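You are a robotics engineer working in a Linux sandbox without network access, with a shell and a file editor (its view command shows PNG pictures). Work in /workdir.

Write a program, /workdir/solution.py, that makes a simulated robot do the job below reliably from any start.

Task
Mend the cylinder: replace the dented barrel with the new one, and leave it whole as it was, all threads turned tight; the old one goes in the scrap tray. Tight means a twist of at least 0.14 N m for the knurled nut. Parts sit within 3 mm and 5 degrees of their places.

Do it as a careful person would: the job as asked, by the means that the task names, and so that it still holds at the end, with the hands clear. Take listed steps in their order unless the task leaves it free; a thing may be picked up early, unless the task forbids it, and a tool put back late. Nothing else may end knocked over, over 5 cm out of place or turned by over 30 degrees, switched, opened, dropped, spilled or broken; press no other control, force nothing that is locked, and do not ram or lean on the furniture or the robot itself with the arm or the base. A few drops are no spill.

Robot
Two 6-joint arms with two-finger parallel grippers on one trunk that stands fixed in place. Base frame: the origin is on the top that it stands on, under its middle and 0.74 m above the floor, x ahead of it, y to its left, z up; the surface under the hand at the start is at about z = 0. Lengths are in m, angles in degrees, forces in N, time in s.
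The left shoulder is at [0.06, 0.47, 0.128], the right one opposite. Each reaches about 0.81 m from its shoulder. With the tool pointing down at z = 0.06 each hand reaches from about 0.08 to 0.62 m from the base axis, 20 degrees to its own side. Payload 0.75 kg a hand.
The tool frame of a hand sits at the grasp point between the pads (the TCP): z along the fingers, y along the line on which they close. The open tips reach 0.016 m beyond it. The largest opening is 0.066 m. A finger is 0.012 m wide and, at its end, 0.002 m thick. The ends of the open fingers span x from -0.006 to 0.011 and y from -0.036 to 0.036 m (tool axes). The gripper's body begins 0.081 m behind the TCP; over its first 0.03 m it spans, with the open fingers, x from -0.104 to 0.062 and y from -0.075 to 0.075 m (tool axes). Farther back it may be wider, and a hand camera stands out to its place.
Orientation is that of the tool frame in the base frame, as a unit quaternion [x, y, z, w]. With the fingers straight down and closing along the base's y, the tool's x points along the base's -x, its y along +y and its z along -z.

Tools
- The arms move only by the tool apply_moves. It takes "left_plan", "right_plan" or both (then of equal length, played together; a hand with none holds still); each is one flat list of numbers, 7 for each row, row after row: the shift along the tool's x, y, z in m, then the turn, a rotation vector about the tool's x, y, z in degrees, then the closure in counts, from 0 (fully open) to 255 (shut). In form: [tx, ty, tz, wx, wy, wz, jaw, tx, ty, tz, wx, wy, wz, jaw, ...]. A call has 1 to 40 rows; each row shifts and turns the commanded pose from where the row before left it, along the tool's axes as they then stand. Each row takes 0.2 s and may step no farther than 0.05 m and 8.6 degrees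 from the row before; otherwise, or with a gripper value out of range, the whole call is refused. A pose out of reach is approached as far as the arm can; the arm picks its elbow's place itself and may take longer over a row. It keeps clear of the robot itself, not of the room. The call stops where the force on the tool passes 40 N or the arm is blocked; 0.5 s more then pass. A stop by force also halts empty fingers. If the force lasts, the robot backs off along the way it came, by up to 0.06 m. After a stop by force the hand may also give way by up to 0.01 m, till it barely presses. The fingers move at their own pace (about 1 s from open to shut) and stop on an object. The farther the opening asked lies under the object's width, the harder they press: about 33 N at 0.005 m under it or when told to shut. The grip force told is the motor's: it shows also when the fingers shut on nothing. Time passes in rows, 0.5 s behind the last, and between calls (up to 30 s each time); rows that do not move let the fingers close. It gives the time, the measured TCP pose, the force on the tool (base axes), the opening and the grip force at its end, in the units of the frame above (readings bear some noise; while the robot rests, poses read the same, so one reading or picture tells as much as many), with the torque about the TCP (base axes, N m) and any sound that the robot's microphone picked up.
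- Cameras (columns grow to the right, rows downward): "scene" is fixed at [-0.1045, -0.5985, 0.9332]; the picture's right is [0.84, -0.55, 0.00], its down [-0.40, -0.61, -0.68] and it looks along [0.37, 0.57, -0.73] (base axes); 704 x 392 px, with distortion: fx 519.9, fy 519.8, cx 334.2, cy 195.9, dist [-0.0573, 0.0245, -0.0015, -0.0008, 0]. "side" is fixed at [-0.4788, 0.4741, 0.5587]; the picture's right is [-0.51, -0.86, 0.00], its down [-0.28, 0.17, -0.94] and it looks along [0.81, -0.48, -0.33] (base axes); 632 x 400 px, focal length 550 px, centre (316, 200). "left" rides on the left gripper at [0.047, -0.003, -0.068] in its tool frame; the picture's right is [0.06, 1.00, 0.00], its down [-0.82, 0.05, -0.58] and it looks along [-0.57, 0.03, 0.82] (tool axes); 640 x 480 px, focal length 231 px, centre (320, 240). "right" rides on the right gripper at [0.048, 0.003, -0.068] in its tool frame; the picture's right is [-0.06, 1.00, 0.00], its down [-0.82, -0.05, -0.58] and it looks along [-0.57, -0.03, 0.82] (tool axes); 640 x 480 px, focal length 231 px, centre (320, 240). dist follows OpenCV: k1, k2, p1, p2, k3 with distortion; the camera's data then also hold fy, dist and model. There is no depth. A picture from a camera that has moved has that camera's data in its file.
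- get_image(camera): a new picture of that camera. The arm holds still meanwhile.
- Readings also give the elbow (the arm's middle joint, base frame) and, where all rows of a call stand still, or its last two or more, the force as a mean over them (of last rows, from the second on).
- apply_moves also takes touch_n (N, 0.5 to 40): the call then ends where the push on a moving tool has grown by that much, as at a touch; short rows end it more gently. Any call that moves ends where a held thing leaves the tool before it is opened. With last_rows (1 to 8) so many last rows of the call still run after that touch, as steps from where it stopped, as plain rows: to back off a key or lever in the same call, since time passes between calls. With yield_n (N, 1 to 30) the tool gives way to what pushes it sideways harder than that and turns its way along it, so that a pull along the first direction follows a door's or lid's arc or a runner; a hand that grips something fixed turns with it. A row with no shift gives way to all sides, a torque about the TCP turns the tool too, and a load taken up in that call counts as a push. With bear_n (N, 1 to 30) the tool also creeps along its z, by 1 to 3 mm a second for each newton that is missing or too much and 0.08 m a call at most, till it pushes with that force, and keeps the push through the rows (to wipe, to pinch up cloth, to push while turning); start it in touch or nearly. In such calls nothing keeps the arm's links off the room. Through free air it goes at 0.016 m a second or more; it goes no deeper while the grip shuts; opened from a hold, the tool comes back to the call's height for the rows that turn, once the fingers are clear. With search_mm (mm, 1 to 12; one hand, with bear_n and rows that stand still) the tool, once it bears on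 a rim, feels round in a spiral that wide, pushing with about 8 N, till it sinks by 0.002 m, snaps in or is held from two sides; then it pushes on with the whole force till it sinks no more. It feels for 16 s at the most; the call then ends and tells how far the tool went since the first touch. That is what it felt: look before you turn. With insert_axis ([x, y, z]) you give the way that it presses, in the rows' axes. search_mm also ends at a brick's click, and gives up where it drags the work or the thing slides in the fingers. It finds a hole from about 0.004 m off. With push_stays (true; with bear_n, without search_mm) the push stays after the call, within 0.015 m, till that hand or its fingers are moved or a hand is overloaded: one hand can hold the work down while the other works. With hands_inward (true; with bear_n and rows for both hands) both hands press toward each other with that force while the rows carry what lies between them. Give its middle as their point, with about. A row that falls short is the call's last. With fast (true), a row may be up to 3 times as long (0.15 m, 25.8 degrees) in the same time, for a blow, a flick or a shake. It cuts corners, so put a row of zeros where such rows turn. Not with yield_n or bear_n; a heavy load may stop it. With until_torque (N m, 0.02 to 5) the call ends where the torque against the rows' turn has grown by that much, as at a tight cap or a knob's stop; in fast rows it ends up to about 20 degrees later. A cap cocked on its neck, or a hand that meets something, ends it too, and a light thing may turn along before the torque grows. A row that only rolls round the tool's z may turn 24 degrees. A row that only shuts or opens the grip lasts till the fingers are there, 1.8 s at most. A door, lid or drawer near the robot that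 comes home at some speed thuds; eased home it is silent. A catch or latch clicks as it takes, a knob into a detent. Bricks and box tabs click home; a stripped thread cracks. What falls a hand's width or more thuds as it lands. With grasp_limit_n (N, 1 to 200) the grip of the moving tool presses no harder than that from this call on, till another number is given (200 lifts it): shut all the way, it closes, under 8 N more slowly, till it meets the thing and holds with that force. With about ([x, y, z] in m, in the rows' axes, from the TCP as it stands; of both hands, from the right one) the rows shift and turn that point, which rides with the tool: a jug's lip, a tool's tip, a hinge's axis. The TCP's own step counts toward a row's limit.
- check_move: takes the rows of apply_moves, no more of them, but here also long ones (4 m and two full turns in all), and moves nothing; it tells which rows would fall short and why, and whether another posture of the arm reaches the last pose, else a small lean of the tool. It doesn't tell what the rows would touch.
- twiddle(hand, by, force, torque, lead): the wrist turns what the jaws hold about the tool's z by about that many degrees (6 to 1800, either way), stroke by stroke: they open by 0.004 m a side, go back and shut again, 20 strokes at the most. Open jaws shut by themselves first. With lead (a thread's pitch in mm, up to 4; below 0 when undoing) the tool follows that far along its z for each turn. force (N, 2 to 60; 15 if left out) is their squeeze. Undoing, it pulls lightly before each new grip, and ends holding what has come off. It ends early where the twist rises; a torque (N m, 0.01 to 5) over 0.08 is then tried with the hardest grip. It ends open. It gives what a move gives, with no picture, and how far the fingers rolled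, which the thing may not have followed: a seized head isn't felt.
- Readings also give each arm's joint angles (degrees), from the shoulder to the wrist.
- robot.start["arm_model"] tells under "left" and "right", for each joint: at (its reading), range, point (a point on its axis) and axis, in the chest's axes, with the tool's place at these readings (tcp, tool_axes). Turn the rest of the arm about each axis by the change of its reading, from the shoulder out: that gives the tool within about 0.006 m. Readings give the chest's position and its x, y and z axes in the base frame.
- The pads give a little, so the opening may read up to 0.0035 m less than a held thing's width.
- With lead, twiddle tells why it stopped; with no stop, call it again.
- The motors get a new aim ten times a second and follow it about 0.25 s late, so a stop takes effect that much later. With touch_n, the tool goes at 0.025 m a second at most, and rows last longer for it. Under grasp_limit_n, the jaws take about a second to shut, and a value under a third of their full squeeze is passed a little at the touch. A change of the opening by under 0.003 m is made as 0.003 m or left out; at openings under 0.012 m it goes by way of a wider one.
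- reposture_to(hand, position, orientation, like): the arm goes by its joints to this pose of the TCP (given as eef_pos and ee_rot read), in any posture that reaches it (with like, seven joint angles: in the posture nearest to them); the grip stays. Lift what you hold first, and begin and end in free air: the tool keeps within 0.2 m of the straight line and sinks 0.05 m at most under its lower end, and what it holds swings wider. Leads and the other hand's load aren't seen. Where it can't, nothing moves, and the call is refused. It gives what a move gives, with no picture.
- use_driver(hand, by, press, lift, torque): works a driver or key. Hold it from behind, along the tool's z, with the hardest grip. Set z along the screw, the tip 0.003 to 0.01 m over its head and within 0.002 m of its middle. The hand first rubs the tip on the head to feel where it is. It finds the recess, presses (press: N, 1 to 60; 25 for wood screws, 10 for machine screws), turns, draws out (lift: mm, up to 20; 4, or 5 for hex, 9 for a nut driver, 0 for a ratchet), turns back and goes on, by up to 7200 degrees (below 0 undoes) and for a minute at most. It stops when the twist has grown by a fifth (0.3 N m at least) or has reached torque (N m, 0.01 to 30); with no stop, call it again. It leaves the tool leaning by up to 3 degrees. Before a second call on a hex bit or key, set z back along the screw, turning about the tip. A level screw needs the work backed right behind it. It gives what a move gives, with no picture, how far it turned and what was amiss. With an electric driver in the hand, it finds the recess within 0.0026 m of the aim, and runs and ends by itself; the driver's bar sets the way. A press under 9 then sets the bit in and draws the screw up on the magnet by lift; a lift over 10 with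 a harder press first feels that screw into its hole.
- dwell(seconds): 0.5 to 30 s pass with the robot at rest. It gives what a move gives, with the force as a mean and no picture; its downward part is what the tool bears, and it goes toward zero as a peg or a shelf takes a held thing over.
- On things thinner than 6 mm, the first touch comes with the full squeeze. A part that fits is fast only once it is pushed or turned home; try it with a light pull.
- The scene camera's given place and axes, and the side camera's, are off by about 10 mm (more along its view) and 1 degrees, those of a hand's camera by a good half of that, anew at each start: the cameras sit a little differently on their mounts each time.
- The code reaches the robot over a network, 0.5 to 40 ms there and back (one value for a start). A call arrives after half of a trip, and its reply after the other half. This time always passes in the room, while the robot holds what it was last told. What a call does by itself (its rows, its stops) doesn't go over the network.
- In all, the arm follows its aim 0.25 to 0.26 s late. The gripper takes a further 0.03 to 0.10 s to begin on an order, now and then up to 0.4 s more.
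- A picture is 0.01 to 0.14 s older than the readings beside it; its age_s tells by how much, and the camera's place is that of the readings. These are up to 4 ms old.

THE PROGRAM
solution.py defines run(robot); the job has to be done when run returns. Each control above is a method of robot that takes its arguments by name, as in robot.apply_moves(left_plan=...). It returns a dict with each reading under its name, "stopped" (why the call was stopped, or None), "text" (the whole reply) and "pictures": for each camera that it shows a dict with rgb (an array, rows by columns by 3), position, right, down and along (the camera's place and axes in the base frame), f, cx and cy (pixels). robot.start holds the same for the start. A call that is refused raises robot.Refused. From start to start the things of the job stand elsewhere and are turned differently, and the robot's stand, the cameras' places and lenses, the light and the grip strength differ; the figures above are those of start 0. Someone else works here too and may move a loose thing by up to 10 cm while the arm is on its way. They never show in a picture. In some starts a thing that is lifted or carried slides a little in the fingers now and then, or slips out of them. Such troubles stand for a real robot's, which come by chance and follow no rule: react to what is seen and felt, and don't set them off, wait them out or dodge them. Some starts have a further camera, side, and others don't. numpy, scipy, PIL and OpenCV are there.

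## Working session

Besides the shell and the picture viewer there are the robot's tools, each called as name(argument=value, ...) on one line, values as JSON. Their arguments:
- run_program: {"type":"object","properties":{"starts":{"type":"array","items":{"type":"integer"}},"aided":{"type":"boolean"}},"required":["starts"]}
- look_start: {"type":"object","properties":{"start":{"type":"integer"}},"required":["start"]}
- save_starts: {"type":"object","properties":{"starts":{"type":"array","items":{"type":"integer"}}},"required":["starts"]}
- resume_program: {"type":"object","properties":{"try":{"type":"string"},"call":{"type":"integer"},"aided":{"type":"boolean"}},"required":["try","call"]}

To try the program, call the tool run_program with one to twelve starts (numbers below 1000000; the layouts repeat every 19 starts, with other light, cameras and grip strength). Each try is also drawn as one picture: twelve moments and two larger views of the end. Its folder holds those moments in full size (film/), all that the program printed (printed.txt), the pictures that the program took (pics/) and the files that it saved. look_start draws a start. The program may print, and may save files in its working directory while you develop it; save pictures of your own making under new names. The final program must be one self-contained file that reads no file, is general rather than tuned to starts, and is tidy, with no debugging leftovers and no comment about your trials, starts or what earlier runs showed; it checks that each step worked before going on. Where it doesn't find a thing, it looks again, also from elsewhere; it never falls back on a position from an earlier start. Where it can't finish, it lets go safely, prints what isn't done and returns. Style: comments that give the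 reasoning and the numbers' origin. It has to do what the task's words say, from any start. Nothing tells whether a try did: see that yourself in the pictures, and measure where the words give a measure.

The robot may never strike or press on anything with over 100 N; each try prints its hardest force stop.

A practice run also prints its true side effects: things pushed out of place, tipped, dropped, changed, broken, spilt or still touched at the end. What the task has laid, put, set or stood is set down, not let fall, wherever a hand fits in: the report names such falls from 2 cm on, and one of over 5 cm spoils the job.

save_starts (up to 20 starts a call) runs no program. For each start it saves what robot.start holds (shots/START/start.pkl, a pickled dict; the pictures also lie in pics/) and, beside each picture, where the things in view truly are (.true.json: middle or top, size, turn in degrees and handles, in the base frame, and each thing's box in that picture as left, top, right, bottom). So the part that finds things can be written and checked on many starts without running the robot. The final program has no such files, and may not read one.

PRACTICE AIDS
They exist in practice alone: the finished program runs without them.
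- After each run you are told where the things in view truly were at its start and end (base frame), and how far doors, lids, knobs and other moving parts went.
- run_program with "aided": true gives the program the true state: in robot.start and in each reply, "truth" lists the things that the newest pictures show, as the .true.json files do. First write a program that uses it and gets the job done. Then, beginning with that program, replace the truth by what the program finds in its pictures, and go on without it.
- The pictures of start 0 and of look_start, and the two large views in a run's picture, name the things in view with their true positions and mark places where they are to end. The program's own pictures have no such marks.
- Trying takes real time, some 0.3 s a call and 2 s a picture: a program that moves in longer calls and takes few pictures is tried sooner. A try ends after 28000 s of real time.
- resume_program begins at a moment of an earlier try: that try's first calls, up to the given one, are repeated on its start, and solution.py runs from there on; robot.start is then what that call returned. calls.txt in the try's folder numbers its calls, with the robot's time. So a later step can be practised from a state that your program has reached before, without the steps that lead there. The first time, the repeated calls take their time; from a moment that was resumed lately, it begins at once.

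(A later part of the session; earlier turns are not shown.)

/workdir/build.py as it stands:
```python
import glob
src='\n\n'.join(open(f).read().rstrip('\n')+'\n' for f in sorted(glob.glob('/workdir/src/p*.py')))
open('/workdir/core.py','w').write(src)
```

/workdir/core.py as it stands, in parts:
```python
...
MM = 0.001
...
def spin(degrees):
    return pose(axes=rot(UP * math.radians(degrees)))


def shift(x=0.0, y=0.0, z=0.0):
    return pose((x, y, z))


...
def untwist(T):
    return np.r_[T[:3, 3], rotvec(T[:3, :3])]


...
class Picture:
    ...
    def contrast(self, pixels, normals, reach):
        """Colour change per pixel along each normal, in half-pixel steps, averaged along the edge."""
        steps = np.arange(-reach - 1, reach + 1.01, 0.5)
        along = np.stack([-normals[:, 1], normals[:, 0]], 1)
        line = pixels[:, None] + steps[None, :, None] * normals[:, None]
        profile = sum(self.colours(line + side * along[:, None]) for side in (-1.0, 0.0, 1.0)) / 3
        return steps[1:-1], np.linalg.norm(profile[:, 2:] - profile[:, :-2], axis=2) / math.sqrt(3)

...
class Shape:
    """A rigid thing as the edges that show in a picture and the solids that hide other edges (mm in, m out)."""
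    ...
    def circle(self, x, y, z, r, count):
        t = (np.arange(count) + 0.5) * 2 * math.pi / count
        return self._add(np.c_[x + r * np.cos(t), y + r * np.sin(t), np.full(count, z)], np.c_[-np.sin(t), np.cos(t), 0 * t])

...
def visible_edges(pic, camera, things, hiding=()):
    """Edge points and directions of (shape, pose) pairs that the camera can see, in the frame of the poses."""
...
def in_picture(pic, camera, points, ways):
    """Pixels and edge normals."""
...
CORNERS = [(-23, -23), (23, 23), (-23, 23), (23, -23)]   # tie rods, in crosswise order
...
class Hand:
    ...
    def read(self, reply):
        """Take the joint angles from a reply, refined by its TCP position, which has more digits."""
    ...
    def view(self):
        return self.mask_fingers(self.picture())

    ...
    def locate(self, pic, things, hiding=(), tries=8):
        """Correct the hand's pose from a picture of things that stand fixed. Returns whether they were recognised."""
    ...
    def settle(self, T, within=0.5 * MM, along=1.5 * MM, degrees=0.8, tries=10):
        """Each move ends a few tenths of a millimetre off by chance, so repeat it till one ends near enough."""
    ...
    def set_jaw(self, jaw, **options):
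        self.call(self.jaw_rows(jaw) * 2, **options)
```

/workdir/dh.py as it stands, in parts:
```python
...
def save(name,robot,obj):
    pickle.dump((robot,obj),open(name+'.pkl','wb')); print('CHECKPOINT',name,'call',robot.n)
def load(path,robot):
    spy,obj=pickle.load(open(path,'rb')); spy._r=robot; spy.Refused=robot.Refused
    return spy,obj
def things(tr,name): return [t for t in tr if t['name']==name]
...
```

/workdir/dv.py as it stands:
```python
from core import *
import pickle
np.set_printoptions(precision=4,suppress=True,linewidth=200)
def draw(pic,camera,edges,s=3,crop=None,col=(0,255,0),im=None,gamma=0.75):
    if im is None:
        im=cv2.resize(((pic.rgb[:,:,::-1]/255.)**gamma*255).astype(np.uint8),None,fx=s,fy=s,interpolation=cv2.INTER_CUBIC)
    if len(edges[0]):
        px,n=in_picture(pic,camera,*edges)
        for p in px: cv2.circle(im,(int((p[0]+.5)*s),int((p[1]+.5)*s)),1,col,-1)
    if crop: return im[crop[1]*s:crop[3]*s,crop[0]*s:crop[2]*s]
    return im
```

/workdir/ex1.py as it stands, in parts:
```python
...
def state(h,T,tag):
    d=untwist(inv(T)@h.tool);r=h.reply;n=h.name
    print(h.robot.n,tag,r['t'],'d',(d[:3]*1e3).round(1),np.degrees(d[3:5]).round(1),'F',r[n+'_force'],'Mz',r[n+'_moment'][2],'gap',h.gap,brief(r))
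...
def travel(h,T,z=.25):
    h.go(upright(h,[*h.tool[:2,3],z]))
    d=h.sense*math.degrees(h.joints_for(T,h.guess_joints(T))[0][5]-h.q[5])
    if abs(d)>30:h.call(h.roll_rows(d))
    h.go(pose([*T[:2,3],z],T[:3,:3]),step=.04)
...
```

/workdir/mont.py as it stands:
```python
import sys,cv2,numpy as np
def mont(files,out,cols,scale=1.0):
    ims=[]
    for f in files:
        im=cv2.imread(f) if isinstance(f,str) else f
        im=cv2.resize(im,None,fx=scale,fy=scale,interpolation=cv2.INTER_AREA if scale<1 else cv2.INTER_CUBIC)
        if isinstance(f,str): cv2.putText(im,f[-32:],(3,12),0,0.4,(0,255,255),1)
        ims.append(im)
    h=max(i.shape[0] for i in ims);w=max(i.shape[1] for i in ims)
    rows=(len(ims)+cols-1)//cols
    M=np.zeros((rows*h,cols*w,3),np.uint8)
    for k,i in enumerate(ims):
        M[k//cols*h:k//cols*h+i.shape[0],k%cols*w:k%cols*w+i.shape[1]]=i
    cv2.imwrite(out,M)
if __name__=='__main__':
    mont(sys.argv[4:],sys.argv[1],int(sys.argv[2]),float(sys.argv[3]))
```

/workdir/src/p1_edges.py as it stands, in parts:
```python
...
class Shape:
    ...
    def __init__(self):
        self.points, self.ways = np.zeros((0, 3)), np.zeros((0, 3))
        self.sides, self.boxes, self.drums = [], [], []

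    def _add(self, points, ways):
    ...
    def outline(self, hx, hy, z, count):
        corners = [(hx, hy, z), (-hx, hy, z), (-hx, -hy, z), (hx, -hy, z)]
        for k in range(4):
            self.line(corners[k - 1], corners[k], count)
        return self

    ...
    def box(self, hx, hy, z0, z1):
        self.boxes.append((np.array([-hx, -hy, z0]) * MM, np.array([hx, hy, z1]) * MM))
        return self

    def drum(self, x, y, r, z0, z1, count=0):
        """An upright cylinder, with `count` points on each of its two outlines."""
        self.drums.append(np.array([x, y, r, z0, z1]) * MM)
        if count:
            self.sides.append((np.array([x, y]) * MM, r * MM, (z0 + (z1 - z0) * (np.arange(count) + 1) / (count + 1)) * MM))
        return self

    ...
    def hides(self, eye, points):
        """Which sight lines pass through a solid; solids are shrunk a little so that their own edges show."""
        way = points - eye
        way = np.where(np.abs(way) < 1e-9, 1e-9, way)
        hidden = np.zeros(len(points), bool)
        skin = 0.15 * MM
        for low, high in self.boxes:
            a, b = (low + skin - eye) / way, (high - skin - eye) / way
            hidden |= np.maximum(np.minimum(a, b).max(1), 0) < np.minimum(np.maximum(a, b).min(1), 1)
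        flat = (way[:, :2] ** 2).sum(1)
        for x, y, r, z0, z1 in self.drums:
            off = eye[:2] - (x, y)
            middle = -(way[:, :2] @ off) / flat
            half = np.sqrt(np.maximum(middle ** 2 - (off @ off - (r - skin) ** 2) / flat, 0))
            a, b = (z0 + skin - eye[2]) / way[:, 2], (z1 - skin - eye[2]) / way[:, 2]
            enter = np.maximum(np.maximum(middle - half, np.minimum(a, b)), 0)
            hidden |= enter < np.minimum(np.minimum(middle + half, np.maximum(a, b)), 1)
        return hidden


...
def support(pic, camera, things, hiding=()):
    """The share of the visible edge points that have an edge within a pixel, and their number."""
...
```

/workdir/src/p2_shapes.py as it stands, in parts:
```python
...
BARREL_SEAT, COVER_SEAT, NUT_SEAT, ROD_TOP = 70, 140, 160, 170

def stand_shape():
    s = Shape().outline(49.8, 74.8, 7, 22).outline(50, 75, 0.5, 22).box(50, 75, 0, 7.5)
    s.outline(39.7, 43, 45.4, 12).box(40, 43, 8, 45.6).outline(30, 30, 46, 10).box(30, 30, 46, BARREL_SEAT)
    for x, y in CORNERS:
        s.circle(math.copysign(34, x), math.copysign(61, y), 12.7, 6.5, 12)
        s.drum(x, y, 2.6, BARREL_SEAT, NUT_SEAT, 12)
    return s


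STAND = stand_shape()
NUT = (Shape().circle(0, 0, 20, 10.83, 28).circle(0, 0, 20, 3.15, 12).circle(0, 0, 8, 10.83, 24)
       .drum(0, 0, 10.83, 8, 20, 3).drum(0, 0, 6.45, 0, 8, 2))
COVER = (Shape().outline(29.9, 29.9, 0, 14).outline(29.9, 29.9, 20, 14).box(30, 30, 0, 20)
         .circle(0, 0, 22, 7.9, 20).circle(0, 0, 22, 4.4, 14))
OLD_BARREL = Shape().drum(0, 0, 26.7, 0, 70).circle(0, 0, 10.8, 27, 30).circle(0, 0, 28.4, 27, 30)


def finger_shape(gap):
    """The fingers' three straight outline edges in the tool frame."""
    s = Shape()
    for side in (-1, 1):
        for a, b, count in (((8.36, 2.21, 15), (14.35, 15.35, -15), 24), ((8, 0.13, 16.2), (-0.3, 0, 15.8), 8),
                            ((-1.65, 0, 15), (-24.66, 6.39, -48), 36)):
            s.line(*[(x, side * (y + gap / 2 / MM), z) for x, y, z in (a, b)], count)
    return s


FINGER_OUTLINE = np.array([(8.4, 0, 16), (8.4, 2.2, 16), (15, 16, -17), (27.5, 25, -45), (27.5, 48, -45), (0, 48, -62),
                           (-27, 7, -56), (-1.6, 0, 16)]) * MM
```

resume_program(try="006_start0", call=29, aided=true)

```text
start 0: the program ran to its end; ended at 379 s after 179 calls; force stops 3, the hardest at 49 N; side effects: none; picture: runs/009_start0/film.png
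truly, at the start (base frame, m): new barrel middle [0.325, 0.144, 0.035], turned -49.0 degrees; end cover middle [0.235, 0.075, 0.149], turned -90.0 degrees; knurled nut middle [0.212, 0.098, 0.17], turned -90.0 degrees; knurled nut middle [0.258, 0.098, 0.17], turned -90.0 degrees; knurled nut middle [0.212, 0.052, 0.17], turned -90.0 degrees; knurled nut middle [0.258, 0.052, 0.17], turned -90.0 degrees; dented barrel middle [0.235, 0.075, 0.105], turned -90.0 degrees; scrap tray top [0.319, -0.163, 0.004], turned -79.0 degrees; leaflet middle [0.512, 0.198, 0.133], turned -83.0 degrees; blue parts tray middle [0.255, 0.395, 0.008], turned -90.0 degrees; scrap tray middle [0.319, -0.163, 0.018], turned -79.0 degrees
truly, at the end (base frame, m): new barrel middle [0.325, 0.144, 0.035], turned -49.0 degrees; end cover middle [0.235, 0.075, 0.149], turned -90.0 degrees; knurled nut middle [0.211, 0.359, 0.014], turned -107.0 degrees; knurled nut middle [0.287, 0.432, 0.014], turned -108.0 degrees; knurled nut middle [0.211, 0.43, 0.014], turned -107.0 degrees; knurled nut middle [0.29, 0.363, 0.014], turned -113.0 degrees; dented barrel middle [0.235, 0.075, 0.105], turned -90.0 degrees; scrap tray top [0.319, -0.163, 0.004], turned -79.0 degrees; blue parts tray middle [0.25, 0.392, 0.008], turned -90.0 degrees; leaflet middle [0.512, 0.198, 0.133], turned -83.0 degrees; scrap tray middle [0.319, -0.163, 0.018], turned -79.0 degrees
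e force on the tool changed by as much as was asked; the commanded pose now lies on the row's line, as far along as the tool got
[[0.214, 0.36, 0.014], [0.293, 0.363, 0.014]]
122 open 203.2 d [  1.6  -1.4 -23.1] [0.6 0.4] F [-0.5, -0.9, -1.6] Mz 0.02 gap 0.0376 stops so far: 3, the hardest at 49 N
123 up 204.4 d [ 1.4 -3.4  1. ] [0.8 0.3] F [0.2, -0.7, -4.2] Mz -0.01 gap 0.0376 stops so far: 3, the hardest at 49 N
[([0.214, 0.36, 0.014], 0), ([0.293, 0.363, 0.014], 0)]
CHECKPOINT n1 call 124
130 look True 0.9 [ 0.66  0.22 -0.04] [-0.14 -0.54  0.1 ]
135 stroke 222.3 d [ -0.5  -0.1 -20. ] [-0.5  0.1] F [-1.2, 3.5, 4.2] Mz -0.06 gap 0.0203 stops so far: 3, the hardest at 49 N
154 stroke 276.1 d [ -0.2   0.3 -27. ] [0.5 0.1] F [-0.9, 2.3, 3.4] Mz 0.01 gap 0.0205 stops so far: 3, the hardest at 49 N
155 lifted 277.4 d [ -0.4  -0.6 -46.2] [0.3 0.2] F [-4.3, 6.8, -4.5] Mz -0.03 gap 0.0205 stops so far: 3, the hardest at 49 N
162 bear 289.3 d [  0.6  -3.8 -29.5] [0.9 0.1] F [0.6, 0.1, 3.6] Mz 0.05 gap 0.0205 stops so far: 3, the hardest at 49 N
[[0.214, 0.36, 0.014], [0.29, 0.432, 0.02], [0.293, 0.363, 0.014]]
164 open 290.4 d [  0.7  -4.  -28.8] [1.  0.2] F [0.1, 0.1, 3.0] Mz 0.03 gap 0.0374 stops so far: 3, the hardest at 49 N
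165 up 291.6 d [-0.1 -4.5  4.7] [0.7 0.1] F [0.1, 0.5, -5.1] Mz -0.01 gap 0.0374 stops so far: 3, the hardest at 49 N
[([0.214, 0.36, 0.014], 0), ([0.29, 0.432, 0.014], 0), ([0.293, 0.363, 0.014], 0)]
CHECKPOINT n2 call 166
172 look True 0.84 [ 0.45 -0.01  0.37] [-0.06 -0.46  0.07]
178 stroke 311.3 d [ -0.    0.1 -20.5] [ 0.1 -0.3] F [2.8, -3.7, 0.1] Mz 0.0 gap 0.0203 stops so far: 3, the hardest at 49 N
196 stroke 364.6 d [  0.1   0.8 -25.4] [ 0.3 -0.1] F [1.5, -2.6, -0.7] Mz -0.02 gap 0.0203 stops so far: 3, the hardest at 49 N
197 lifted 365.9 d [  0.6   0.8 -41.7] [ 0.2 -0.1] F [-2.7, 7.5, -3.6] Mz 0.01 gap 0.0203 stops so far: 3, the hardest at 49 N
204 plain 376.6 d [ -1.5   2.9 -20. ] [-0.3  0.1] F [-5.7, 1.5, 25.8] Mz -0.02 gap 0.0203 stops so far: 3, the hardest at 49 N
[[0.217, 0.359, 0.014], [0.293, 0.431, 0.014], [0.217, 0.43, 0.014], [0.296, 0.362, 0.014]]
206 open 377.7 d [ -1.5   5.7 -19.4] [-1.1 -0.2] F [1.6, 0.5, 26.4] Mz 0.05 gap 0.0369 stops so far: 3, the hardest at 49 N
207 up 379.1 d [-1.1 -1.1  2.7] [-0.3 -0.4] F [1.3, 0.4, -5.4] Mz 0.02 gap 0.0372 stops so far: 3, the hardest at 49 N
[([0.211, 0.359, 0.014], 0), ([0.287, 0.432, 0.014], 0), ([0.211, 0.43, 0.014], 0), ([0.29, 0.363, 0.014], 0)]
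CHECKPOINT n3 call 208
```

```bash
cd /workdir; cat runs/009_start0/printed.txt | head -48
```

```text
34 look True 0.86 [ 0.35 -0.22  0.28] [-0.08 -0.46  0.11]
41 stroke 42.6 d [ -0.4   0.1 -19.9] [-0.1 -0.6] F [0.2, 2.4, 2.4] Mz -0.04 gap 0.0203 
63 stroke 99.7 d [ -0.2   0.4 -24.5] [-0.3 -0.2] F [-1.8, 5.4, -0.2] Mz -0.02 gap 0.0203 
64 lifted 101.0 d [  0.7  -0.2 -43.8] [-0.5 -0.1] F [-0.5, 0.3, -4.9] Mz 0.01 gap 0.0203 
71 down34 110.0 d [ -0.5   1.4 -33.8] [ 0.1 -0.1] F [0.9, 0.5, 3.1] Mz 0.03 gap 0.0203 
72 down31 110.9 d [ -0.1   0.1 -31.2] [-0.2 -0.3] F [1.0, 0.2, 2.8] Mz 0.0 gap 0.0203 
73 down28 111.8 d [ -0.7   0.6 -28.1] [-0.2 -0.3] F [1.2, 0.5, 3.7] Mz 0.03 gap 0.0203 
74 down25 112.7 d [ -0.1   0.2 -24.7] [-0.1  0.3] F [1.2, -0.5, 2.2] Mz -0.01 gap 0.0203 
75 down22 113.6 d [ -1.   -0.1 -22.4] [-0.3 -0.2] F [0.1, -1.0, 2.9] Mz 0.04 gap 0.0203 
76 down19 114.5 d [ -0.3   0.1 -21.4] [-0.3 -0.3] F [-4.7, -0.3, 17.8] Mz -0.01 gap 0.0203 
77 down16 115.5 d [ -0.9   1.  -19.1] [-0.6 -0.1] F [-6.6, 4.2, 26.1] Mz 0.02 gap 0.0203 
78 down13 116.5 d [ -2.4   3.3 -19.1] [-1.2 -0.5] F [-1.2, 1.0, 6.0] Mz 0.0 gap 0.0203 stops so far: 1, the hardest at 44 N | stopped in row 2 (left hand): the force on the tool passed its limit at 44 N (the readings are from after the stop); the commanded pose is now the measured one
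79 down10 117.5 d [ -2.3   3.5 -19.1] [-1.1 -0.8] F [-0.6, -0.1, 7.2] Mz 0.03 gap 0.0203 stops so far: 2, the hardest at 49 N | stopped in row 2 (left hand): the force on the tool passed its limit at 49 N (the readings are from after the stop); the commanded pose is now the measured one
80 down7 118.4 d [ -3.9   4.4 -19.3] [-1.5 -1.5] F [-1.2, -0.9, 2.0] Mz 0.03 gap 0.0203 stops so far: 3, the hardest at 49 N | stopped in row 2 (left hand): the force on the tool passed its limit at 49 N (the readings are from after the stop); the commanded pose is now the measured one
[[0.22, 0.359, 0.014]]
82 open 119.6 d [ -2.4   5.1 -19.7] [-1.6 -1. ] F [0.8, 0.8, 1.2] Mz 0.0 gap 0.037 stops so far: 3, the hardest at 49 N
83 up 120.9 d [ 1.4 -1.3 -0.5] [0.1 0.5] F [1.8, 0.5, -6.0] Mz -0.02 gap 0.0372 stops so far: 3, the hardest at 49 N
[([0.213, 0.36, 0.014], 0)]
CHECKPOINT n0 call 84
90 look True 0.92 [ 0.95 -0.47  0.02] [-0.12 -0.63 -0.02]
96 stroke 139.4 d [ -0.3   0.5 -18.2] [0. 0.] F [2.2, -2.4, 0.3] Mz -0.01 gap 0.0203 stops so far: 3, the hardest at 49 N
112 stroke 190.6 d [ -0.2   0.1 -26.6] [ 0.1 -0.3] F [-1.0, 1.8, -0.9] Mz 0.01 gap 0.0207 stops so far: 3, the hardest at 49 N
113 lifted 192.0 d [ -0.1  -0.4 -43.6] [-0.1 -0.3] F [-3.6, 9.0, -3.7] Mz 0.02 gap 0.0207 stops so far: 3, the hardest at 49 N
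stopped in row 7 (left hand): the force on the tool changed by as much as was asked; the commanded pose now lies on the row's line, as far along as the tool got
120 touch 202.1 d [  1.2  -0.1 -23. ] [0.3 0.2] F [1.0, 0.3, 0.9] Mz -0.01 gap 0.0207 stops so far: 3, the hardest at 49 N | stopped in row 7 (left hand): the force on the tool changed by as much as was asked; the commanded pose now lies on the row's line, as far along as the tool got
[[0.214, 0.36, 0.014], [0.293, 0.363, 0.014]]
122 open 203.2 d [  1.6  -1.4 -23.1] [0.6 0.4] F [-0.5, -0.9, -1.6] Mz 0.02 gap 0.0376 stops so far: 3, the hardest at 49 N
123 up 204.4 d [ 1.4 -3.4  1. ] [0.8 0.3] F [0.2, -0.7, -4.2] Mz -0.01 gap 0.0376 stops so far: 3, the hardest at 49 N
[([0.214, 0.36, 0.014], 0), ([0.293, 0.363, 0.014], 0)]
CHECKPOINT n1 call 124
130 look True 0.9 [ 0.66  0.22 -0.04] [-0.14 -0.54  0.1 ]
135 stroke 222.3 d [ -0.5  -0.1 -20. ] [-0.5  0.1] F [-1.2, 3.5, 4.2] Mz -0.06 gap 0.0203 stops so far: 3, the hardest at 49 N
154 stroke 276.1 d [ -0.2   0.3 -27. ] [0.5 0.1] F [-0.9, 2.3, 3.4] Mz 0.01 gap 0.0205 stops so far: 3, the hardest at 49 N
155 lifted 277.4 d [ -0.4  -0.6 -46.2] [0.3 0.2] F [-4.3, 6.8, -4.5] Mz -0.03 gap 0.0205 stops so far: 3, the hardest at 49 N
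162 bear 289.3 d [  0.6  -3.8 -29.5] [0.9 0.1] F [0.6, 0.1, 3.6] Mz 0.05 gap 0.0205 stops so far: 3, the hardest at 49 N
[[0.214, 0.36, 0.014], [0.29, 0.432, 0.02], [0.293, 0.363, 0.014]]
164 open 290.4 d [  0.7  -4.  -28.8] [1.  0.2] F [0.1, 0.1, 3.0] Mz 0.03 gap 0.0374 stops so far: 3, the hardest at 49 N
165 up 291.6 d [-0.1 -4.5  4.7] [0.7 0.1] F [0.1, 0.5, -5.1] Mz -0.01 gap 0.0374 stops so far: 3, the hardest at 49 N
[([0.214, 0.36, 0.014], 0), ([0.29, 0.432, 0.014], 0), ([0.293, 0.363, 0.014], 0)]
CHECKPOINT n2 call 166
172 look True 0.84 [ 0.45 -0.01  0.37] [-0.06 -0.46  0.07]
178 stroke 311.3 d [ -0.    0.1 -20.5] [ 0.1 -0.3] F [2.8, -3.7, 0.1] Mz 0.0 gap 0.0203 stops so far: 3, the hardest at 49 N
196 stroke 364.6 d [  0.1   0.8 -25.4] [ 0.3 -0.1] F [1.5, -2.6, -0.7] Mz -0.02 gap 0.0203 stops so far: 3, the hardest at 49 N
197 lifted 365.9 d [  0.6   0.8 -41.7] [ 0.2 -0.1] F [-2.7, 7.5, -3.6] Mz 0.01 gap 0.0203 stops so far: 3, the hardest at 49 N
204 plain 376.6 d [ -1.5   2.9 -20. ] [-0.3  0.1] F [-5.7, 1.5, 25.8] Mz -0.02 gap 0.0203 stops so far: 3, the hardest at 49 N
[[0.217, 0.359, 0.014], [0.293, 0.431, 0.014], [0.217, 0.43, 0.014], [0.296, 0.362, 0.014]]
206 open 377.7 d [ -1.5   5.7 -19.4] [-1.1 -0.2] F [1.6, 0.5, 26.4] Mz 0.05 gap 0.0369 stops so far: 3, the hardest at 49 N
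207 up 379.1 d [-1.1 -1.1  2.7] [-0.3 -0.4] F [1.3, 0.4, -5.4] Mz 0.02 gap 0.0372 stops so far: 3, the hardest at 49 N
```

```bash
cd /workdir
cat > solution.py <<'E'
import sys; sys.path.insert(0,'/workdir')
from ex1 import *
def run(robot):
    robot,(h,C,W)=load('/workdir/runs/009_start0/n3.pkl',robot)
    W=[(STAND,C),(OLD_BARREL,C@shift(z=.07)),(COVER,C@shift(z=.14))]
    shots=[]
    def shot(tag,W,hid=()):
        pic=h.view();b=h.tool
        ok=h.locate(pic,W,hid) if W else None
        shots.append((tag,pic,h.camera,h.tool,h.gap,robot.truth));print(robot.n,tag,ok,round(h.score,2),(untwist(inv(b)@h.tool)[:3]*1e3).round(1))
    def tr(name): return [(t['centre'],t['yaw'],t['tilt']) for t in things(robot.truth,name)]
    h.set_jaw(OPEN)
    travel(h,C@FLIP,.23);shot('nonuts',W)
    h.go(C@shift(z=.195)@FLIP);shot('nonuts',W)
    h.settle(C@shift(z=.16)@FLIP);shot('atcover',W)
    h.set_jaw(SHUT);state(h,C@FLIP,'grip');shot('coverheld',W[:2])
    for z in (165,170,180,190,200,215):
        h.go(C@shift(z=z*MM)@FLIP,step=.005);state(h,C@FLIP,'lift');shot('cover%d'%z,W[:2]);print(tr('end cover'),tr('dented barrel'))
    P=shift(.14,.25,0)
    travel(h,P@FLIP,.215);h.go(P@shift(z=.04)@FLIP);shot('coverlow',None)
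    h.go(P@shift(z=.015)@FLIP,step=.004,touch_n=3);state(h,P@FLIP,'touch')
    h.set_jaw(OPEN);shot('coverdown',None);h.go(P@shift(z=.07)@FLIP);shot('coverdown',None);print(tr('end cover'))
    save('cover',robot,(h,C,W))
    travel(h,C@FLIP,.23);shot('nocover',W[:2])
    h.go(C@shift(z=.19)@FLIP);shot('nocover',W[:2])
    h.settle(C@shift(z=.13)@FLIP);shot('atbarrel',W[:2])
    h.set_jaw(SHUT);state(h,C@FLIP,'grip');shot('barrelheld',W[:1])
    for z in (135,140,150,160,170,180,200,220,245):
        h.go(C@shift(z=z*MM)@FLIP,step=.005);state(h,C@FLIP,'lift');shot('barrel%d'%z,W[:1]);print(tr('dented barrel'))
    P=shift(.33,.27,0)
    travel(h,P@FLIP,.245);h.go(P@shift(z=.075)@FLIP)
    h.go(P@shift(z=.05)@FLIP,step=.004,touch_n=3);state(h,P@FLIP,'touch')
    h.set_jaw(OPEN);shot('olddown',None);h.go(P@shift(z=.11)@FLIP);shot('olddown',None)
    travel(h,C@FLIP,.23);shot('bare',W[:1])
    h.go(C@shift(z=.19)@FLIP);shot('bare',W[:1])
    h.go(C@shift(-.06,0,.16)@FLIP);shot('bare',W[:1])
    h.go(C@shift(-.05,0,.22)@FLIP)
    h.go(C@shift(0.03,0,.22)@spin(-45)@FLIP);shot('bare',W[:1])
    save('bare',robot,(h,C,W))
    pickle.dump((C,shots),open('shots.pkl','wb'))
E
```

```text
(no output)
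```

resume_program(try="009_start0", call=208, aided=true)

```text
start 0: the program ran to its end; ended at 465 s after 90 calls; force stops 3, the hardest at 49 N; side effects: none; picture: runs/010_start0/film.png
truly, at the start (base frame, m): new barrel middle [0.325, 0.144, 0.035], turned -49.0 degrees; end cover middle [0.235, 0.075, 0.149], turned -90.0 degrees; knurled nut middle [0.212, 0.098, 0.17], turned -90.0 degrees; knurled nut middle [0.258, 0.098, 0.17], turned -90.0 degrees; knurled nut middle [0.212, 0.052, 0.17], turned -90.0 degrees; knurled nut middle [0.258, 0.052, 0.17], turned -90.0 degrees; dented barrel middle [0.235, 0.075, 0.105], turned -90.0 degrees; scrap tray top [0.319, -0.163, 0.004], turned -79.0 degrees; leaflet middle [0.512, 0.198, 0.133], turned -83.0 degrees; blue parts tray middle [0.255, 0.395, 0.008], turned -90.0 degrees; scrap tray middle [0.319, -0.163, 0.018], turned -79.0 degrees
truly, at the end (base frame, m): new barrel middle [0.325, 0.144, 0.035], turned -49.0 degrees; end cover middle [0.141, 0.251, 0.014], turned -91.0 degrees; knurled nut middle [0.211, 0.359, 0.014], turned -107.0 degrees; knurled nut middle [0.287, 0.432, 0.014], turned -108.0 degrees; knurled nut middle [0.211, 0.43, 0.014], turned -107.0 degrees; knurled nut middle [0.29, 0.363, 0.014], turned -113.0 degrees; dented barrel middle [0.327, 0.272, 0.035], turned -90.0 degrees; scrap tray top [0.319, -0.163, 0.004], turned -79.0 degrees; leaflet middle [0.512, 0.198, 0.133], turned -83.0 degrees; scrap tray middle [0.319, -0.163, 0.018], turned -79.0 degrees; blue parts tray middle [0.25, 0.392, 0.008], turned -90.0 degrees
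ue 0.74 [0.  0.1 0.6]
261 grip 428.8 d [  -0.8    0.1 -130.6] [-0.1 -0.1] F [-3.1, 5.4, 0.3] Mz 0.04 gap 0.0522 stops so far: 3, the hardest at 49 N
262 barrelheld False 0.6 [0. 0. 0.]
263 lift 429.8 d [  -0.2   -0.2 -133. ] [-0.1  0.2] F [1.8, 0.3, -6.1] Mz -0.01 gap 0.0522 stops so far: 3, the hardest at 49 N
264 barrel135 False 0.6 [0. 0. 0.]
[([0.235, 0.075, 0.108], -90.0, 0)]
265 lift 431.0 d [  -0.3    0.1 -138.1] [-0.3  0.2] F [0.2, -0.3, -5.1] Mz -0.04 gap 0.0522 stops so far: 3, the hardest at 49 N
266 barrel140 False 0.57 [0. 0. 0.]
[([0.235, 0.075, 0.113], -90.0, 0)]
267 lift 432.5 d [  -0.5   -0.2 -148.1] [-0.2  0.2] F [0.2, 0.9, -4.7] Mz 0.0 gap 0.0522 stops so far: 3, the hardest at 49 N
268 barrel150 False 0.57 [0. 0. 0.]
[([0.235, 0.075, 0.123], -90.0, 0)]
269 lift 433.9 d [  -0.4    0.2 -160.4] [-0.2  0.3] F [0.0, -0.8, -4.4] Mz 0.02 gap 0.0522 stops so far: 3, the hardest at 49 N
270 barrel160 False 0.55 [0. 0. 0.]
[([0.235, 0.075, 0.135], -90.0, 0)]
271 lift 435.1 d [   0.1    0.2 -170.3] [-0. -0.] F [-0.5, 0.6, -5.0] Mz -0.04 gap 0.0522 stops so far: 3, the hardest at 49 N
272 barrel170 False 0.54 [0. 0. 0.]
[([0.234, 0.075, 0.145], -90.0, 0)]
273 lift 436.3 d [   1.    -0.6 -180.2] [0.2 0. ] F [0.3, -0.9, -4.4] Mz 0.01 gap 0.0522 stops so far: 3, the hardest at 49 N
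274 barrel180 False 0.58 [0. 0. 0.]
[([0.233, 0.074, 0.155], -90.0, 0)]
275 lift 437.9 d [   0.5   -0.9 -199.9] [0.2 0.1] F [-2.9, 6.9, -4.4] Mz 0.0 gap 0.0522 stops so far: 3, the hardest at 49 N
276 barrel200 True 0.61 [-0.1  0.2 -0.1]
[([0.233, 0.074, 0.174], -90.0, 0)]
277 lift 439.7 d [  -0.6   -0.5 -219.7] [-0.2  0. ] F [-3.5, 8.0, -4.5] Mz 0.0 gap 0.0522 stops so far: 3, the hardest at 49 N
278 barrel220 False 0.59 [0. 0. 0.]
[([0.235, 0.074, 0.194], -90.0, 0)]
279 lift 441.7 d [  -0.7   -0.6 -244.5] [-0.1  0.1] F [-3.1, 8.1, -5.1] Mz -0.04 gap 0.0522 stops so far: 3, the hardest at 49 N
280 barrel245 True 0.6 [ 0.4  0.1 -0.1]
[([0.235, 0.074, 0.219], -90.0, 0)]
284 touch 449.8 d [  1.5   0.6 -59.8] [ 0.  -0.3] F [0.8, -1.2, 0.0] Mz 0.0 gap 0.0522 stops so far: 3, the hardest at 49 N | stopped in row 6 (left hand): the force on the tool changed by as much as was asked; the commanded pose now lies on the row's line, as far along as the tool got
286 olddown None 0.6 [0. 0. 0.]
288 olddown None 0.6 [0. 0. 0.]
291 bare True 0.84 [ 0.2  0.  -0.3]
293 bare True 0.81 [-0.1 -0.1 -0.1]
295 bare True 0.79 [0.4 0.  0.5]
298 bare True 0.79 [0.5 0.2 0.1]
CHECKPOINT bare call 298
```

```bash
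cd /workdir; cat runs/010_start0/printed.txt | sed 's/stops so far: 3, the hardest at 49 N//' | head -36
```

```text
213 nonuts True 0.92 [ 0.8 -0.   0. ]
215 nonuts True 0.89 [ 0.1  0.  -0.1]
226 atcover True 0.85 [ 0.3 -0.2  0.4]
227 grip 399.4 d [   1.3   -0.6 -159.6] [-0.5  0.1] F [-1.5, 3.4, -0.7] Mz -0.02 gap 0.0595 
228 coverheld False 0.52 [0. 0. 0.]
229 lift 400.6 d [   1.3   -0.7 -161. ] [-0.3  0.2] F [0.7, -2.1, -2.9] Mz 0.01 gap 0.0595 
230 cover165 False 0.55 [0. 0. 0.]
[([0.235, 0.075, 0.15], -90.0, 0)] [([0.235, 0.075, 0.105], -90.0, 0)]
231 lift 401.8 d [   0.6    0.4 -166.1] [-0.5  0.4] F [-1.3, -0.9, -5.9] Mz 0.01 gap 0.0595 
232 cover170 False 0.53 [0. 0. 0.]
[([0.235, 0.076, 0.155], -90.0, 0)] [([0.235, 0.075, 0.105], -90.0, 0)]
233 lift 403.3 d [   0.2    0.3 -176.1] [-0.4  0.3] F [-0.5, -1.2, -8.1] Mz 0.02 gap 0.0595 
234 cover180 False 0.58 [0. 0. 0.]
[([0.236, 0.076, 0.165], -90.0, 0)] [([0.235, 0.075, 0.105], -90.0, 0)]
235 lift 404.7 d [   0.2   -0.3 -188.8] [-0.3  0.2] F [-1.3, 1.0, -6.3] Mz 0.04 gap 0.0595 
236 cover190 True 0.6 [-0.   0.4 -0.2]
[([0.236, 0.075, 0.178], -90.0, 0)] [([0.235, 0.075, 0.105], -90.0, 0)]
237 lift 406.1 d [   0.7   -0.2 -197.9] [-0.2  0.2] F [-1.0, -0.2, -5.6] Mz -0.01 gap 0.0595 
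238 cover200 True 0.61 [ 0.1  0.1 -0.2]
[([0.235, 0.075, 0.187], -90.0, 0)] [([0.235, 0.075, 0.105], -90.0, 0)]
239 lift 407.7 d [  -0.2   -0.  -214.1] [-0.1 -0. ] F [0.0, 0.8, -5.9] Mz 0.03 gap 0.0595 
240 cover215 True 0.64 [ 0.  -0.1  0.2]
[([0.236, 0.075, 0.203], -90.0, 0)] [([0.235, 0.075, 0.105], -90.0, 0)]
244 coverlow None 0.64 [0. 0. 0.]
245 touch 414.6 d [ -1.   -1.6 -24.5] [0.  0.1] F [0.7, 0.0, 0.8] Mz -0.06 gap 0.0595  | stopped in row 6 (left hand): the force on the tool changed by as much as was asked; the commanded pose now lies on the row's line, as far along as the tool got
247 coverdown None 0.64 [0. 0. 0.]
249 coverdown None 0.64 [0. 0. 0.]
[([0.141, 0.251, 0.014], -91.0, 0)]
CHECKPOINT cover call 249
252 nocover True 0.81 [ 0.3 -0.  -0.3]
254 nocover True 0.82 [-0.1  0.2  0.1]
260 atbarrel True 0.74 [0.  0.1 0.6]
261 grip 428.8 d [  -0.8    0.1 -130.6] [-0.1 -0.1] F [-3.1, 5.4, 0.3] Mz 0.04 gap 0.0522 
262 barrelheld False 0.6 [0. 0. 0.]
263 lift 429.8 d [  -0.2   -0.2 -133. ] [-0.1  0.2] F [1.8, 0.3, -6.1] Mz -0.01 gap 0.0522 
264 barrel135 False 0.6 [0. 0. 0.]
```

```bash
cd /workdir
python3 - <<'E'
from dv import *
from mont import mont
C,S=pickle.load(open('runs/010_start0/shots.pkl','rb'))
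for i,s in enumerate(S):print(i,s[0],end='; ')
def im(i):
    a=((S[i][1].rgb[:,:,::-1]/255.)**.8*255).astype(np.uint8)[20:340,110:530].copy();cv2.putText(a,'%d %s'%(i,S[i][0]),(3,12),0,.5,(0,255,255),1);return a
mont([im(i) for i in (0,1,3,8,9,12,14,16,25,28,29,30)],'v/a.png',3,1.0)
E
```

```text
0 nonuts; 1 nonuts; 2 atcover; 3 coverheld; 4 cover165; 5 cover170; 6 cover180; 7 cover190; 8 cover200; 9 cover215; 10 coverlow; 11 coverdown; 12 coverdown; 13 nocover; 14 nocover; 15 atbarrel; 16 barrelheld; 17 barrel135; 18 barrel140; 19 barrel150; 20 barrel160; 21 barrel170; 22 barrel180; 23 barrel200; 24 barrel220; 25 barrel245; 26 olddown; 27 olddown; 28 bare; 29 bare; 30 bare; 31 bare; 
```

View /workdir/v/a.png

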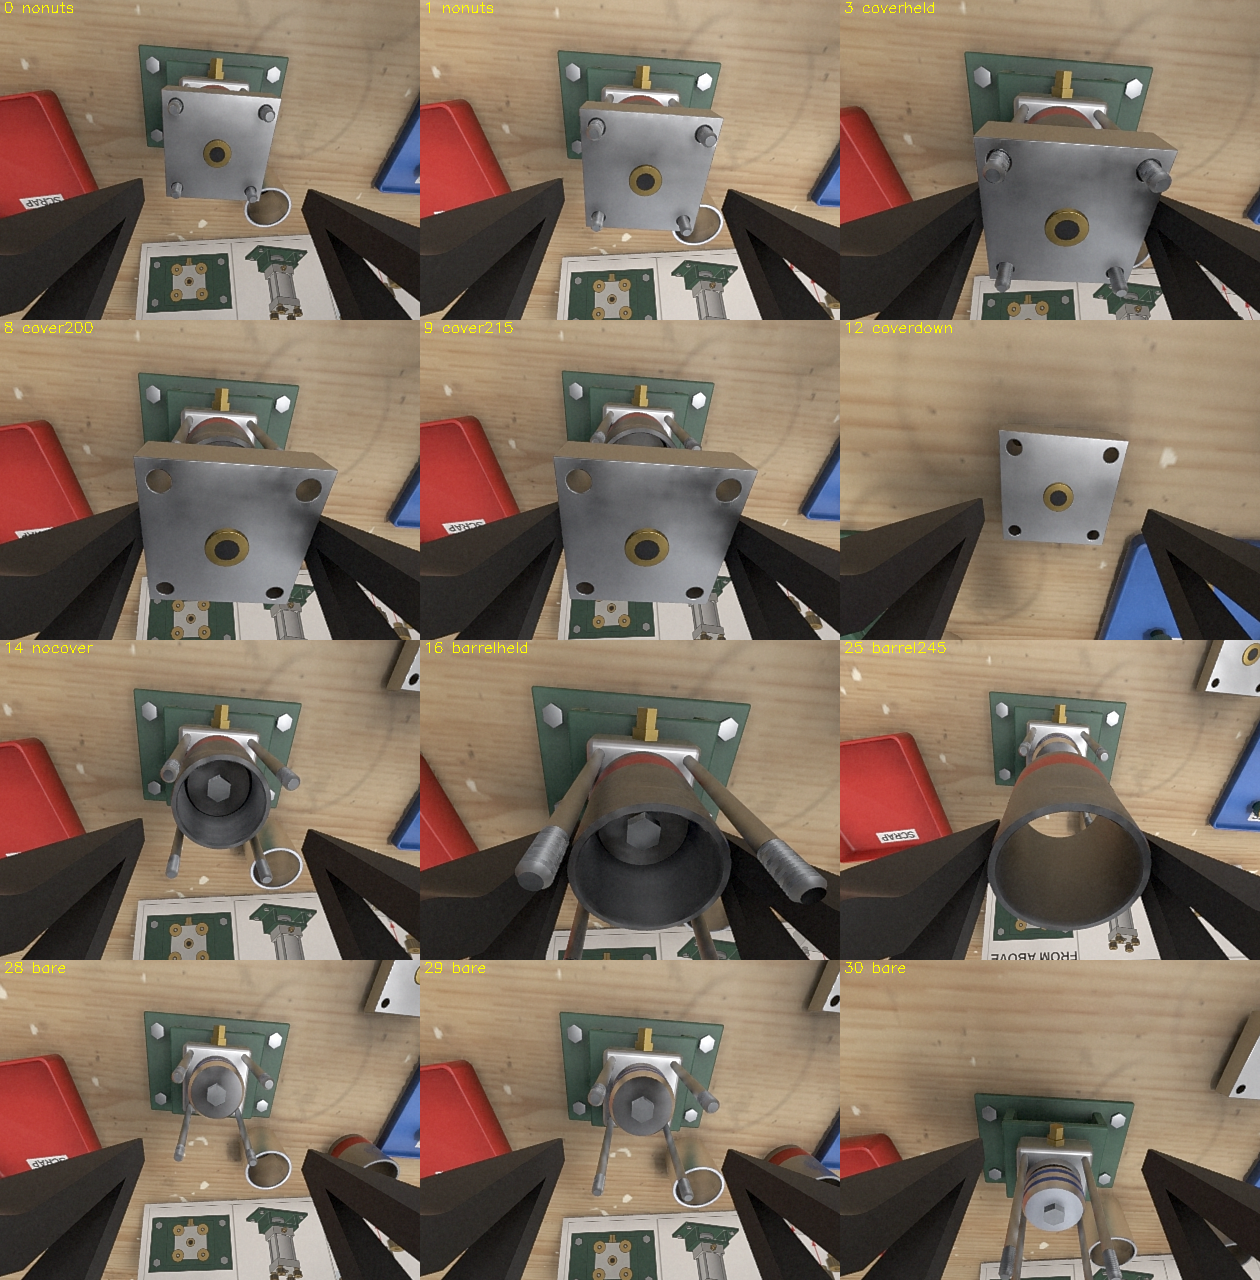

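```bash
cd /workdir; cat > m1.py <<'E'
from dv import *
from mont import mont
C,S=pickle.load(open('runs/010_start0/shots.pkl','rb'))
def scan(i,mk,rs,zs,T=C,hid=()):
    out=np.zeros((len(rs),len(zs)))
    for k in np.atleast_1d(i):
        _,pic,cam,*_=S[k]
        for a,r in enumerate(rs):
            for b,z in enumerate(zs):
                p,w=visible_edges(pic,cam,[(mk(r,z),T)],hid)
                if len(p):out[a,b]+=np.sqrt(pic.contrast(*in_picture(pic,cam,p,w),0)[1][:,1]).mean()
    pk=(out==ndimage.maximum_filter(out,5))
    l=sorted([(out[a,b]/len(np.atleast_1d(i)),rs[a],zs[b]) for a,b in zip(*np.nonzero(pk))])[::-1][:6]
    print([tuple(np.round(x,2).tolist()) for x in l])
def four(r,z):
    s=Shape()
    for x,y in CORNERS:s.circle(x,y,z,r,12)
    return s
if __name__=='__main__':
    print('rod tip');scan([1,2,14,15,16,29],four,np.arange(1.2,3.6,.1),np.arange(164,174,.25))
    print('piston');scan([28,29,30,31],lambda r,z:Shape().circle(0,0,z,r,40),np.arange(18,27,.25),np.arange(85,135,.5))
    print('barrel rim');scan([13,14,15],lambda r,z:Shape().circle(0,0,z,r,40),np.arange(22,28,.1),np.arange(135,143,.25))
    print('holes');scan([0,1,2],four,np.arange(3,4.5,.1),np.arange(158,162,.25))
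    def cr(i,c,s):return draw(S[i][1],S[i][2],([],),s,c)
    mont([cr(30,(250,130,410,350),4),cr(16,(190,130,350,350),4)],'v/a.png',2,1.0)
E
python3 m1.py
```

```text
rod tip
[(4.18, 2.0, 170.25), (4.0, 3.1, 168.75), (3.52, 2.6, 170.0), (3.27, 3.0, 166.75), (3.12, 3.1, 165.0), (2.98, 1.8, 173.75)]
piston
[(5.15, 20.25, 105.0), (5.07, 22.75, 101.0), (4.49, 23.25, 95.5), (3.99, 23.25, 90.0), (3.78, 25.0, 92.5), (3.75, 23.0, 85.0)]
barrel rim
[(4.64, 26.0, 140.0), (4.61, 23.7, 140.0), (4.29, 23.8, 141.25), (3.2, 23.2, 138.5), (3.05, 25.5, 137.25), (2.85, 24.8, 142.75)]
holes
[(5.27, 3.9, 160.0), (4.39, 3.2, 159.5)]
```

View /workdir/v/a.png

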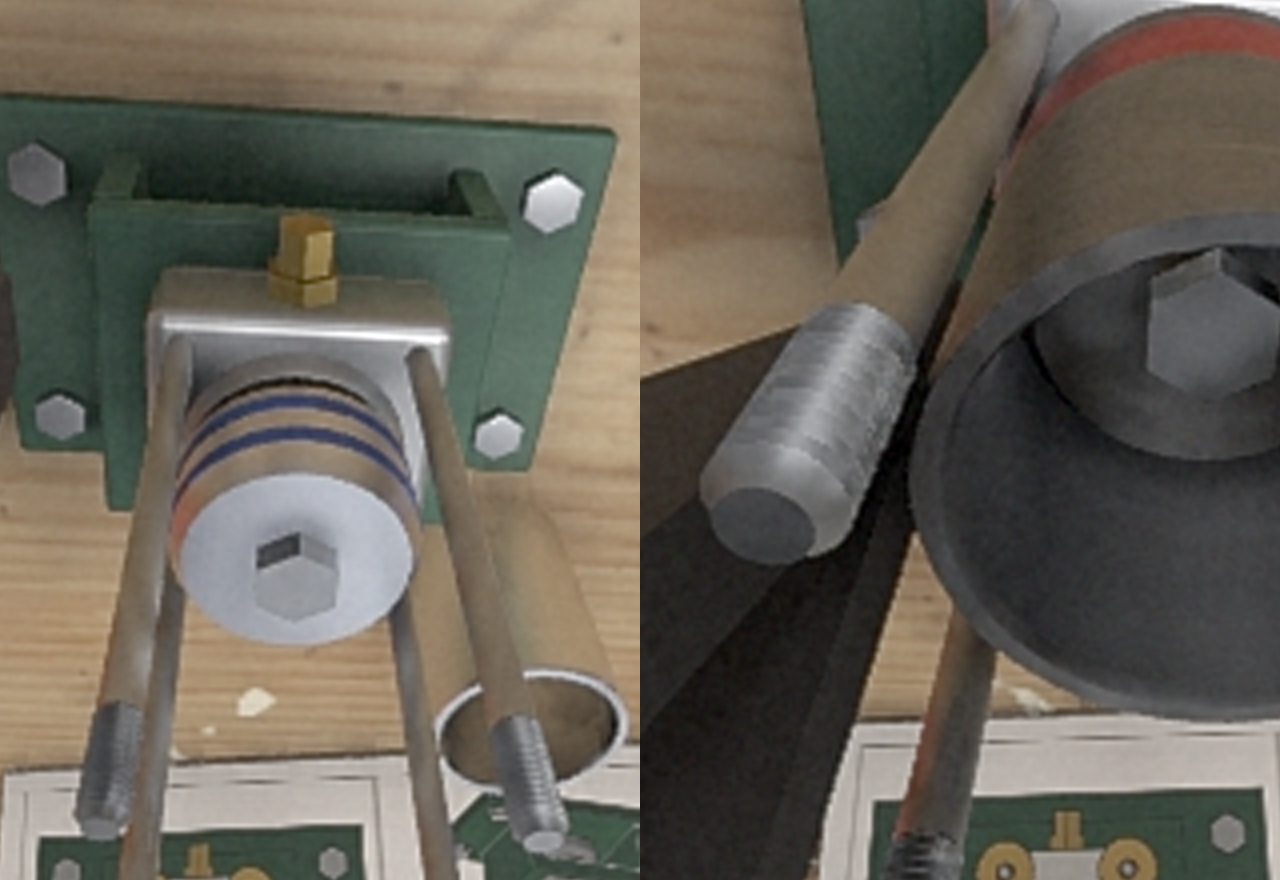

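```bash
cd /workdir; python3 - <<'E'
s=open('src/p1_edges.py').read()
s=s.replace('''        self.sides, self.boxes, self.drums = [], [], []
''','''        self.sides, self.boxes, self.drums = [], [], []
''')
s=s.replace('''    def drum(self, x, y, r, z0, z1, count=0):
        """An upright cylinder, with `count` points on each of its two outlines."""
        self.drums.append(np.array([x, y, r, z0, z1]) * MM)
''','''    def drum(self, x, y, r, z0, z1, count=0, hollow=False):
        """An upright cylinder or open tube, with `count` points on each of its two outlines."""
        self.drums.append((*np.array([x, y, r, z0, z1]) * MM, hollow))
''')
s=s.replace('''        for x, y, r, z0, z1 in self.drums:''','''        for x, y, r, z0, z1, hollow in self.drums:''')
s=s.replace('''            enter = np.maximum(np.maximum(middle - half, np.minimum(a, b)), 0)
            hidden |= enter < np.minimum(np.minimum(middle + half, np.maximum(a, b)), 1)
''','''            enter, leave = np.maximum(np.minimum(a, b), 0), np.minimum(np.maximum(a, b), 1)
            crosses = np.maximum(middle - half, enter) < np.minimum(middle + half, leave)
            hidden |= crosses & ~(hollow & (middle - half < enter) & (middle + half > leave))
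''')
open('src/p1_edges.py','w').write(s)
s=open('src/p2_shapes.py').read()
a=s.index('def stand_shape');b=s.index('def finger_shape')
s=s[:a]+'''def stand_shape():
    s = Shape().outline(49.8, 74.8, 7, 22).outline(50, 75, 0.5, 22).box(50, 75, 0, 7.5)
    s.outline(39.7, 43, 45.4, 12).box(40, 43, 8, 45.6).outline(30, 30, 46, 10).box(30, 30, 46, BARREL_SEAT)
    for x, y in CORNERS:
        s.circle(math.copysign(34, x), math.copysign(61, y), 12.7, 6.5, 12)
        s.drum(x, y, 2.9, BARREL_SEAT, 156, 10).drum(x, y, 3.05, 156, 168.7, 4).circle(x, y, ROD_TOP + 0.2, 2, 8)
    return s.circle(0, 0, 105, 20.25, 30).drum(0, 0, 23.1, BARREL_SEAT, 101, 4)


def cover_shape():
    s = Shape().outline(29.9, 29.9, 0, 14).outline(29.9, 29.9, 20, 14).box(30, 30, 0, 20)
    for x, y in CORNERS:
        s.circle(x, y, 20, 3.9, 12)
    return s.circle(0, 0, 22, 7.9, 20).circle(0, 0, 22, 4.4, 14)


def barrel_shape():
    return (Shape().circle(0, 0, 70, 26.1, 48).circle(0, 0, 70, 23.7, 48).circle(0, 0, 0, 26.1, 30).circle(0, 0, 0, 23.7, 30)
            .drum(0, 0, 26.2, 0, 70, 10, hollow=True))


STAND, COVER, NEW_BARREL = stand_shape(), cover_shape(), barrel_shape()
OLD_BARREL = barrel_shape().circle(0, 0, 10.8, 26.6, 30).circle(0, 0, 28.4, 26.6, 30)   # with its red band
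NUT = (Shape().circle(0, 0, 20, 10.83, 28).circle(0, 0, 20, 3.15, 12).circle(0, 0, 8, 10.83, 24)
       .drum(0, 0, 10.83, 8, 20, 3).drum(0, 0, 6.45, 0, 8, 2))


'''+s[b:]
open('src/p2_shapes.py','w').write(s)
E
python3 build.py; cat > m2.py <<'E'
from m1 import *
def ov(i,W,c,s):
    _,pic,cam,*_=S[i];print(i,support(pic,cam,W))
    return draw(pic,cam,visible_edges(pic,cam,W),s,c)
NB=shift(.325,.144,0)
mont([ov(30,[(STAND,C),(NEW_BARREL,NB)],(250,130,430,350),3),ov(15,[(STAND,C),(OLD_BARREL,C@shift(z=.07))],(200,80,470,330),3),ov(29,[(STAND,C),(NEW_BARREL,NB)],(240,70,420,290),3),ov(1,[(STAND,C),(COVER,C@shift(z=.14)),(OLD_BARREL,C@shift(z=.07))],(230,60,430,280),3)],'v/a.png',2,.85)
E
python3 m2.py
```

```text
30 (0.8416915961128847, 354)
15 (0.7329322552598465, 312)
29 (0.8118285657669772, 392)
1 (0.8882188796688589, 287)
```

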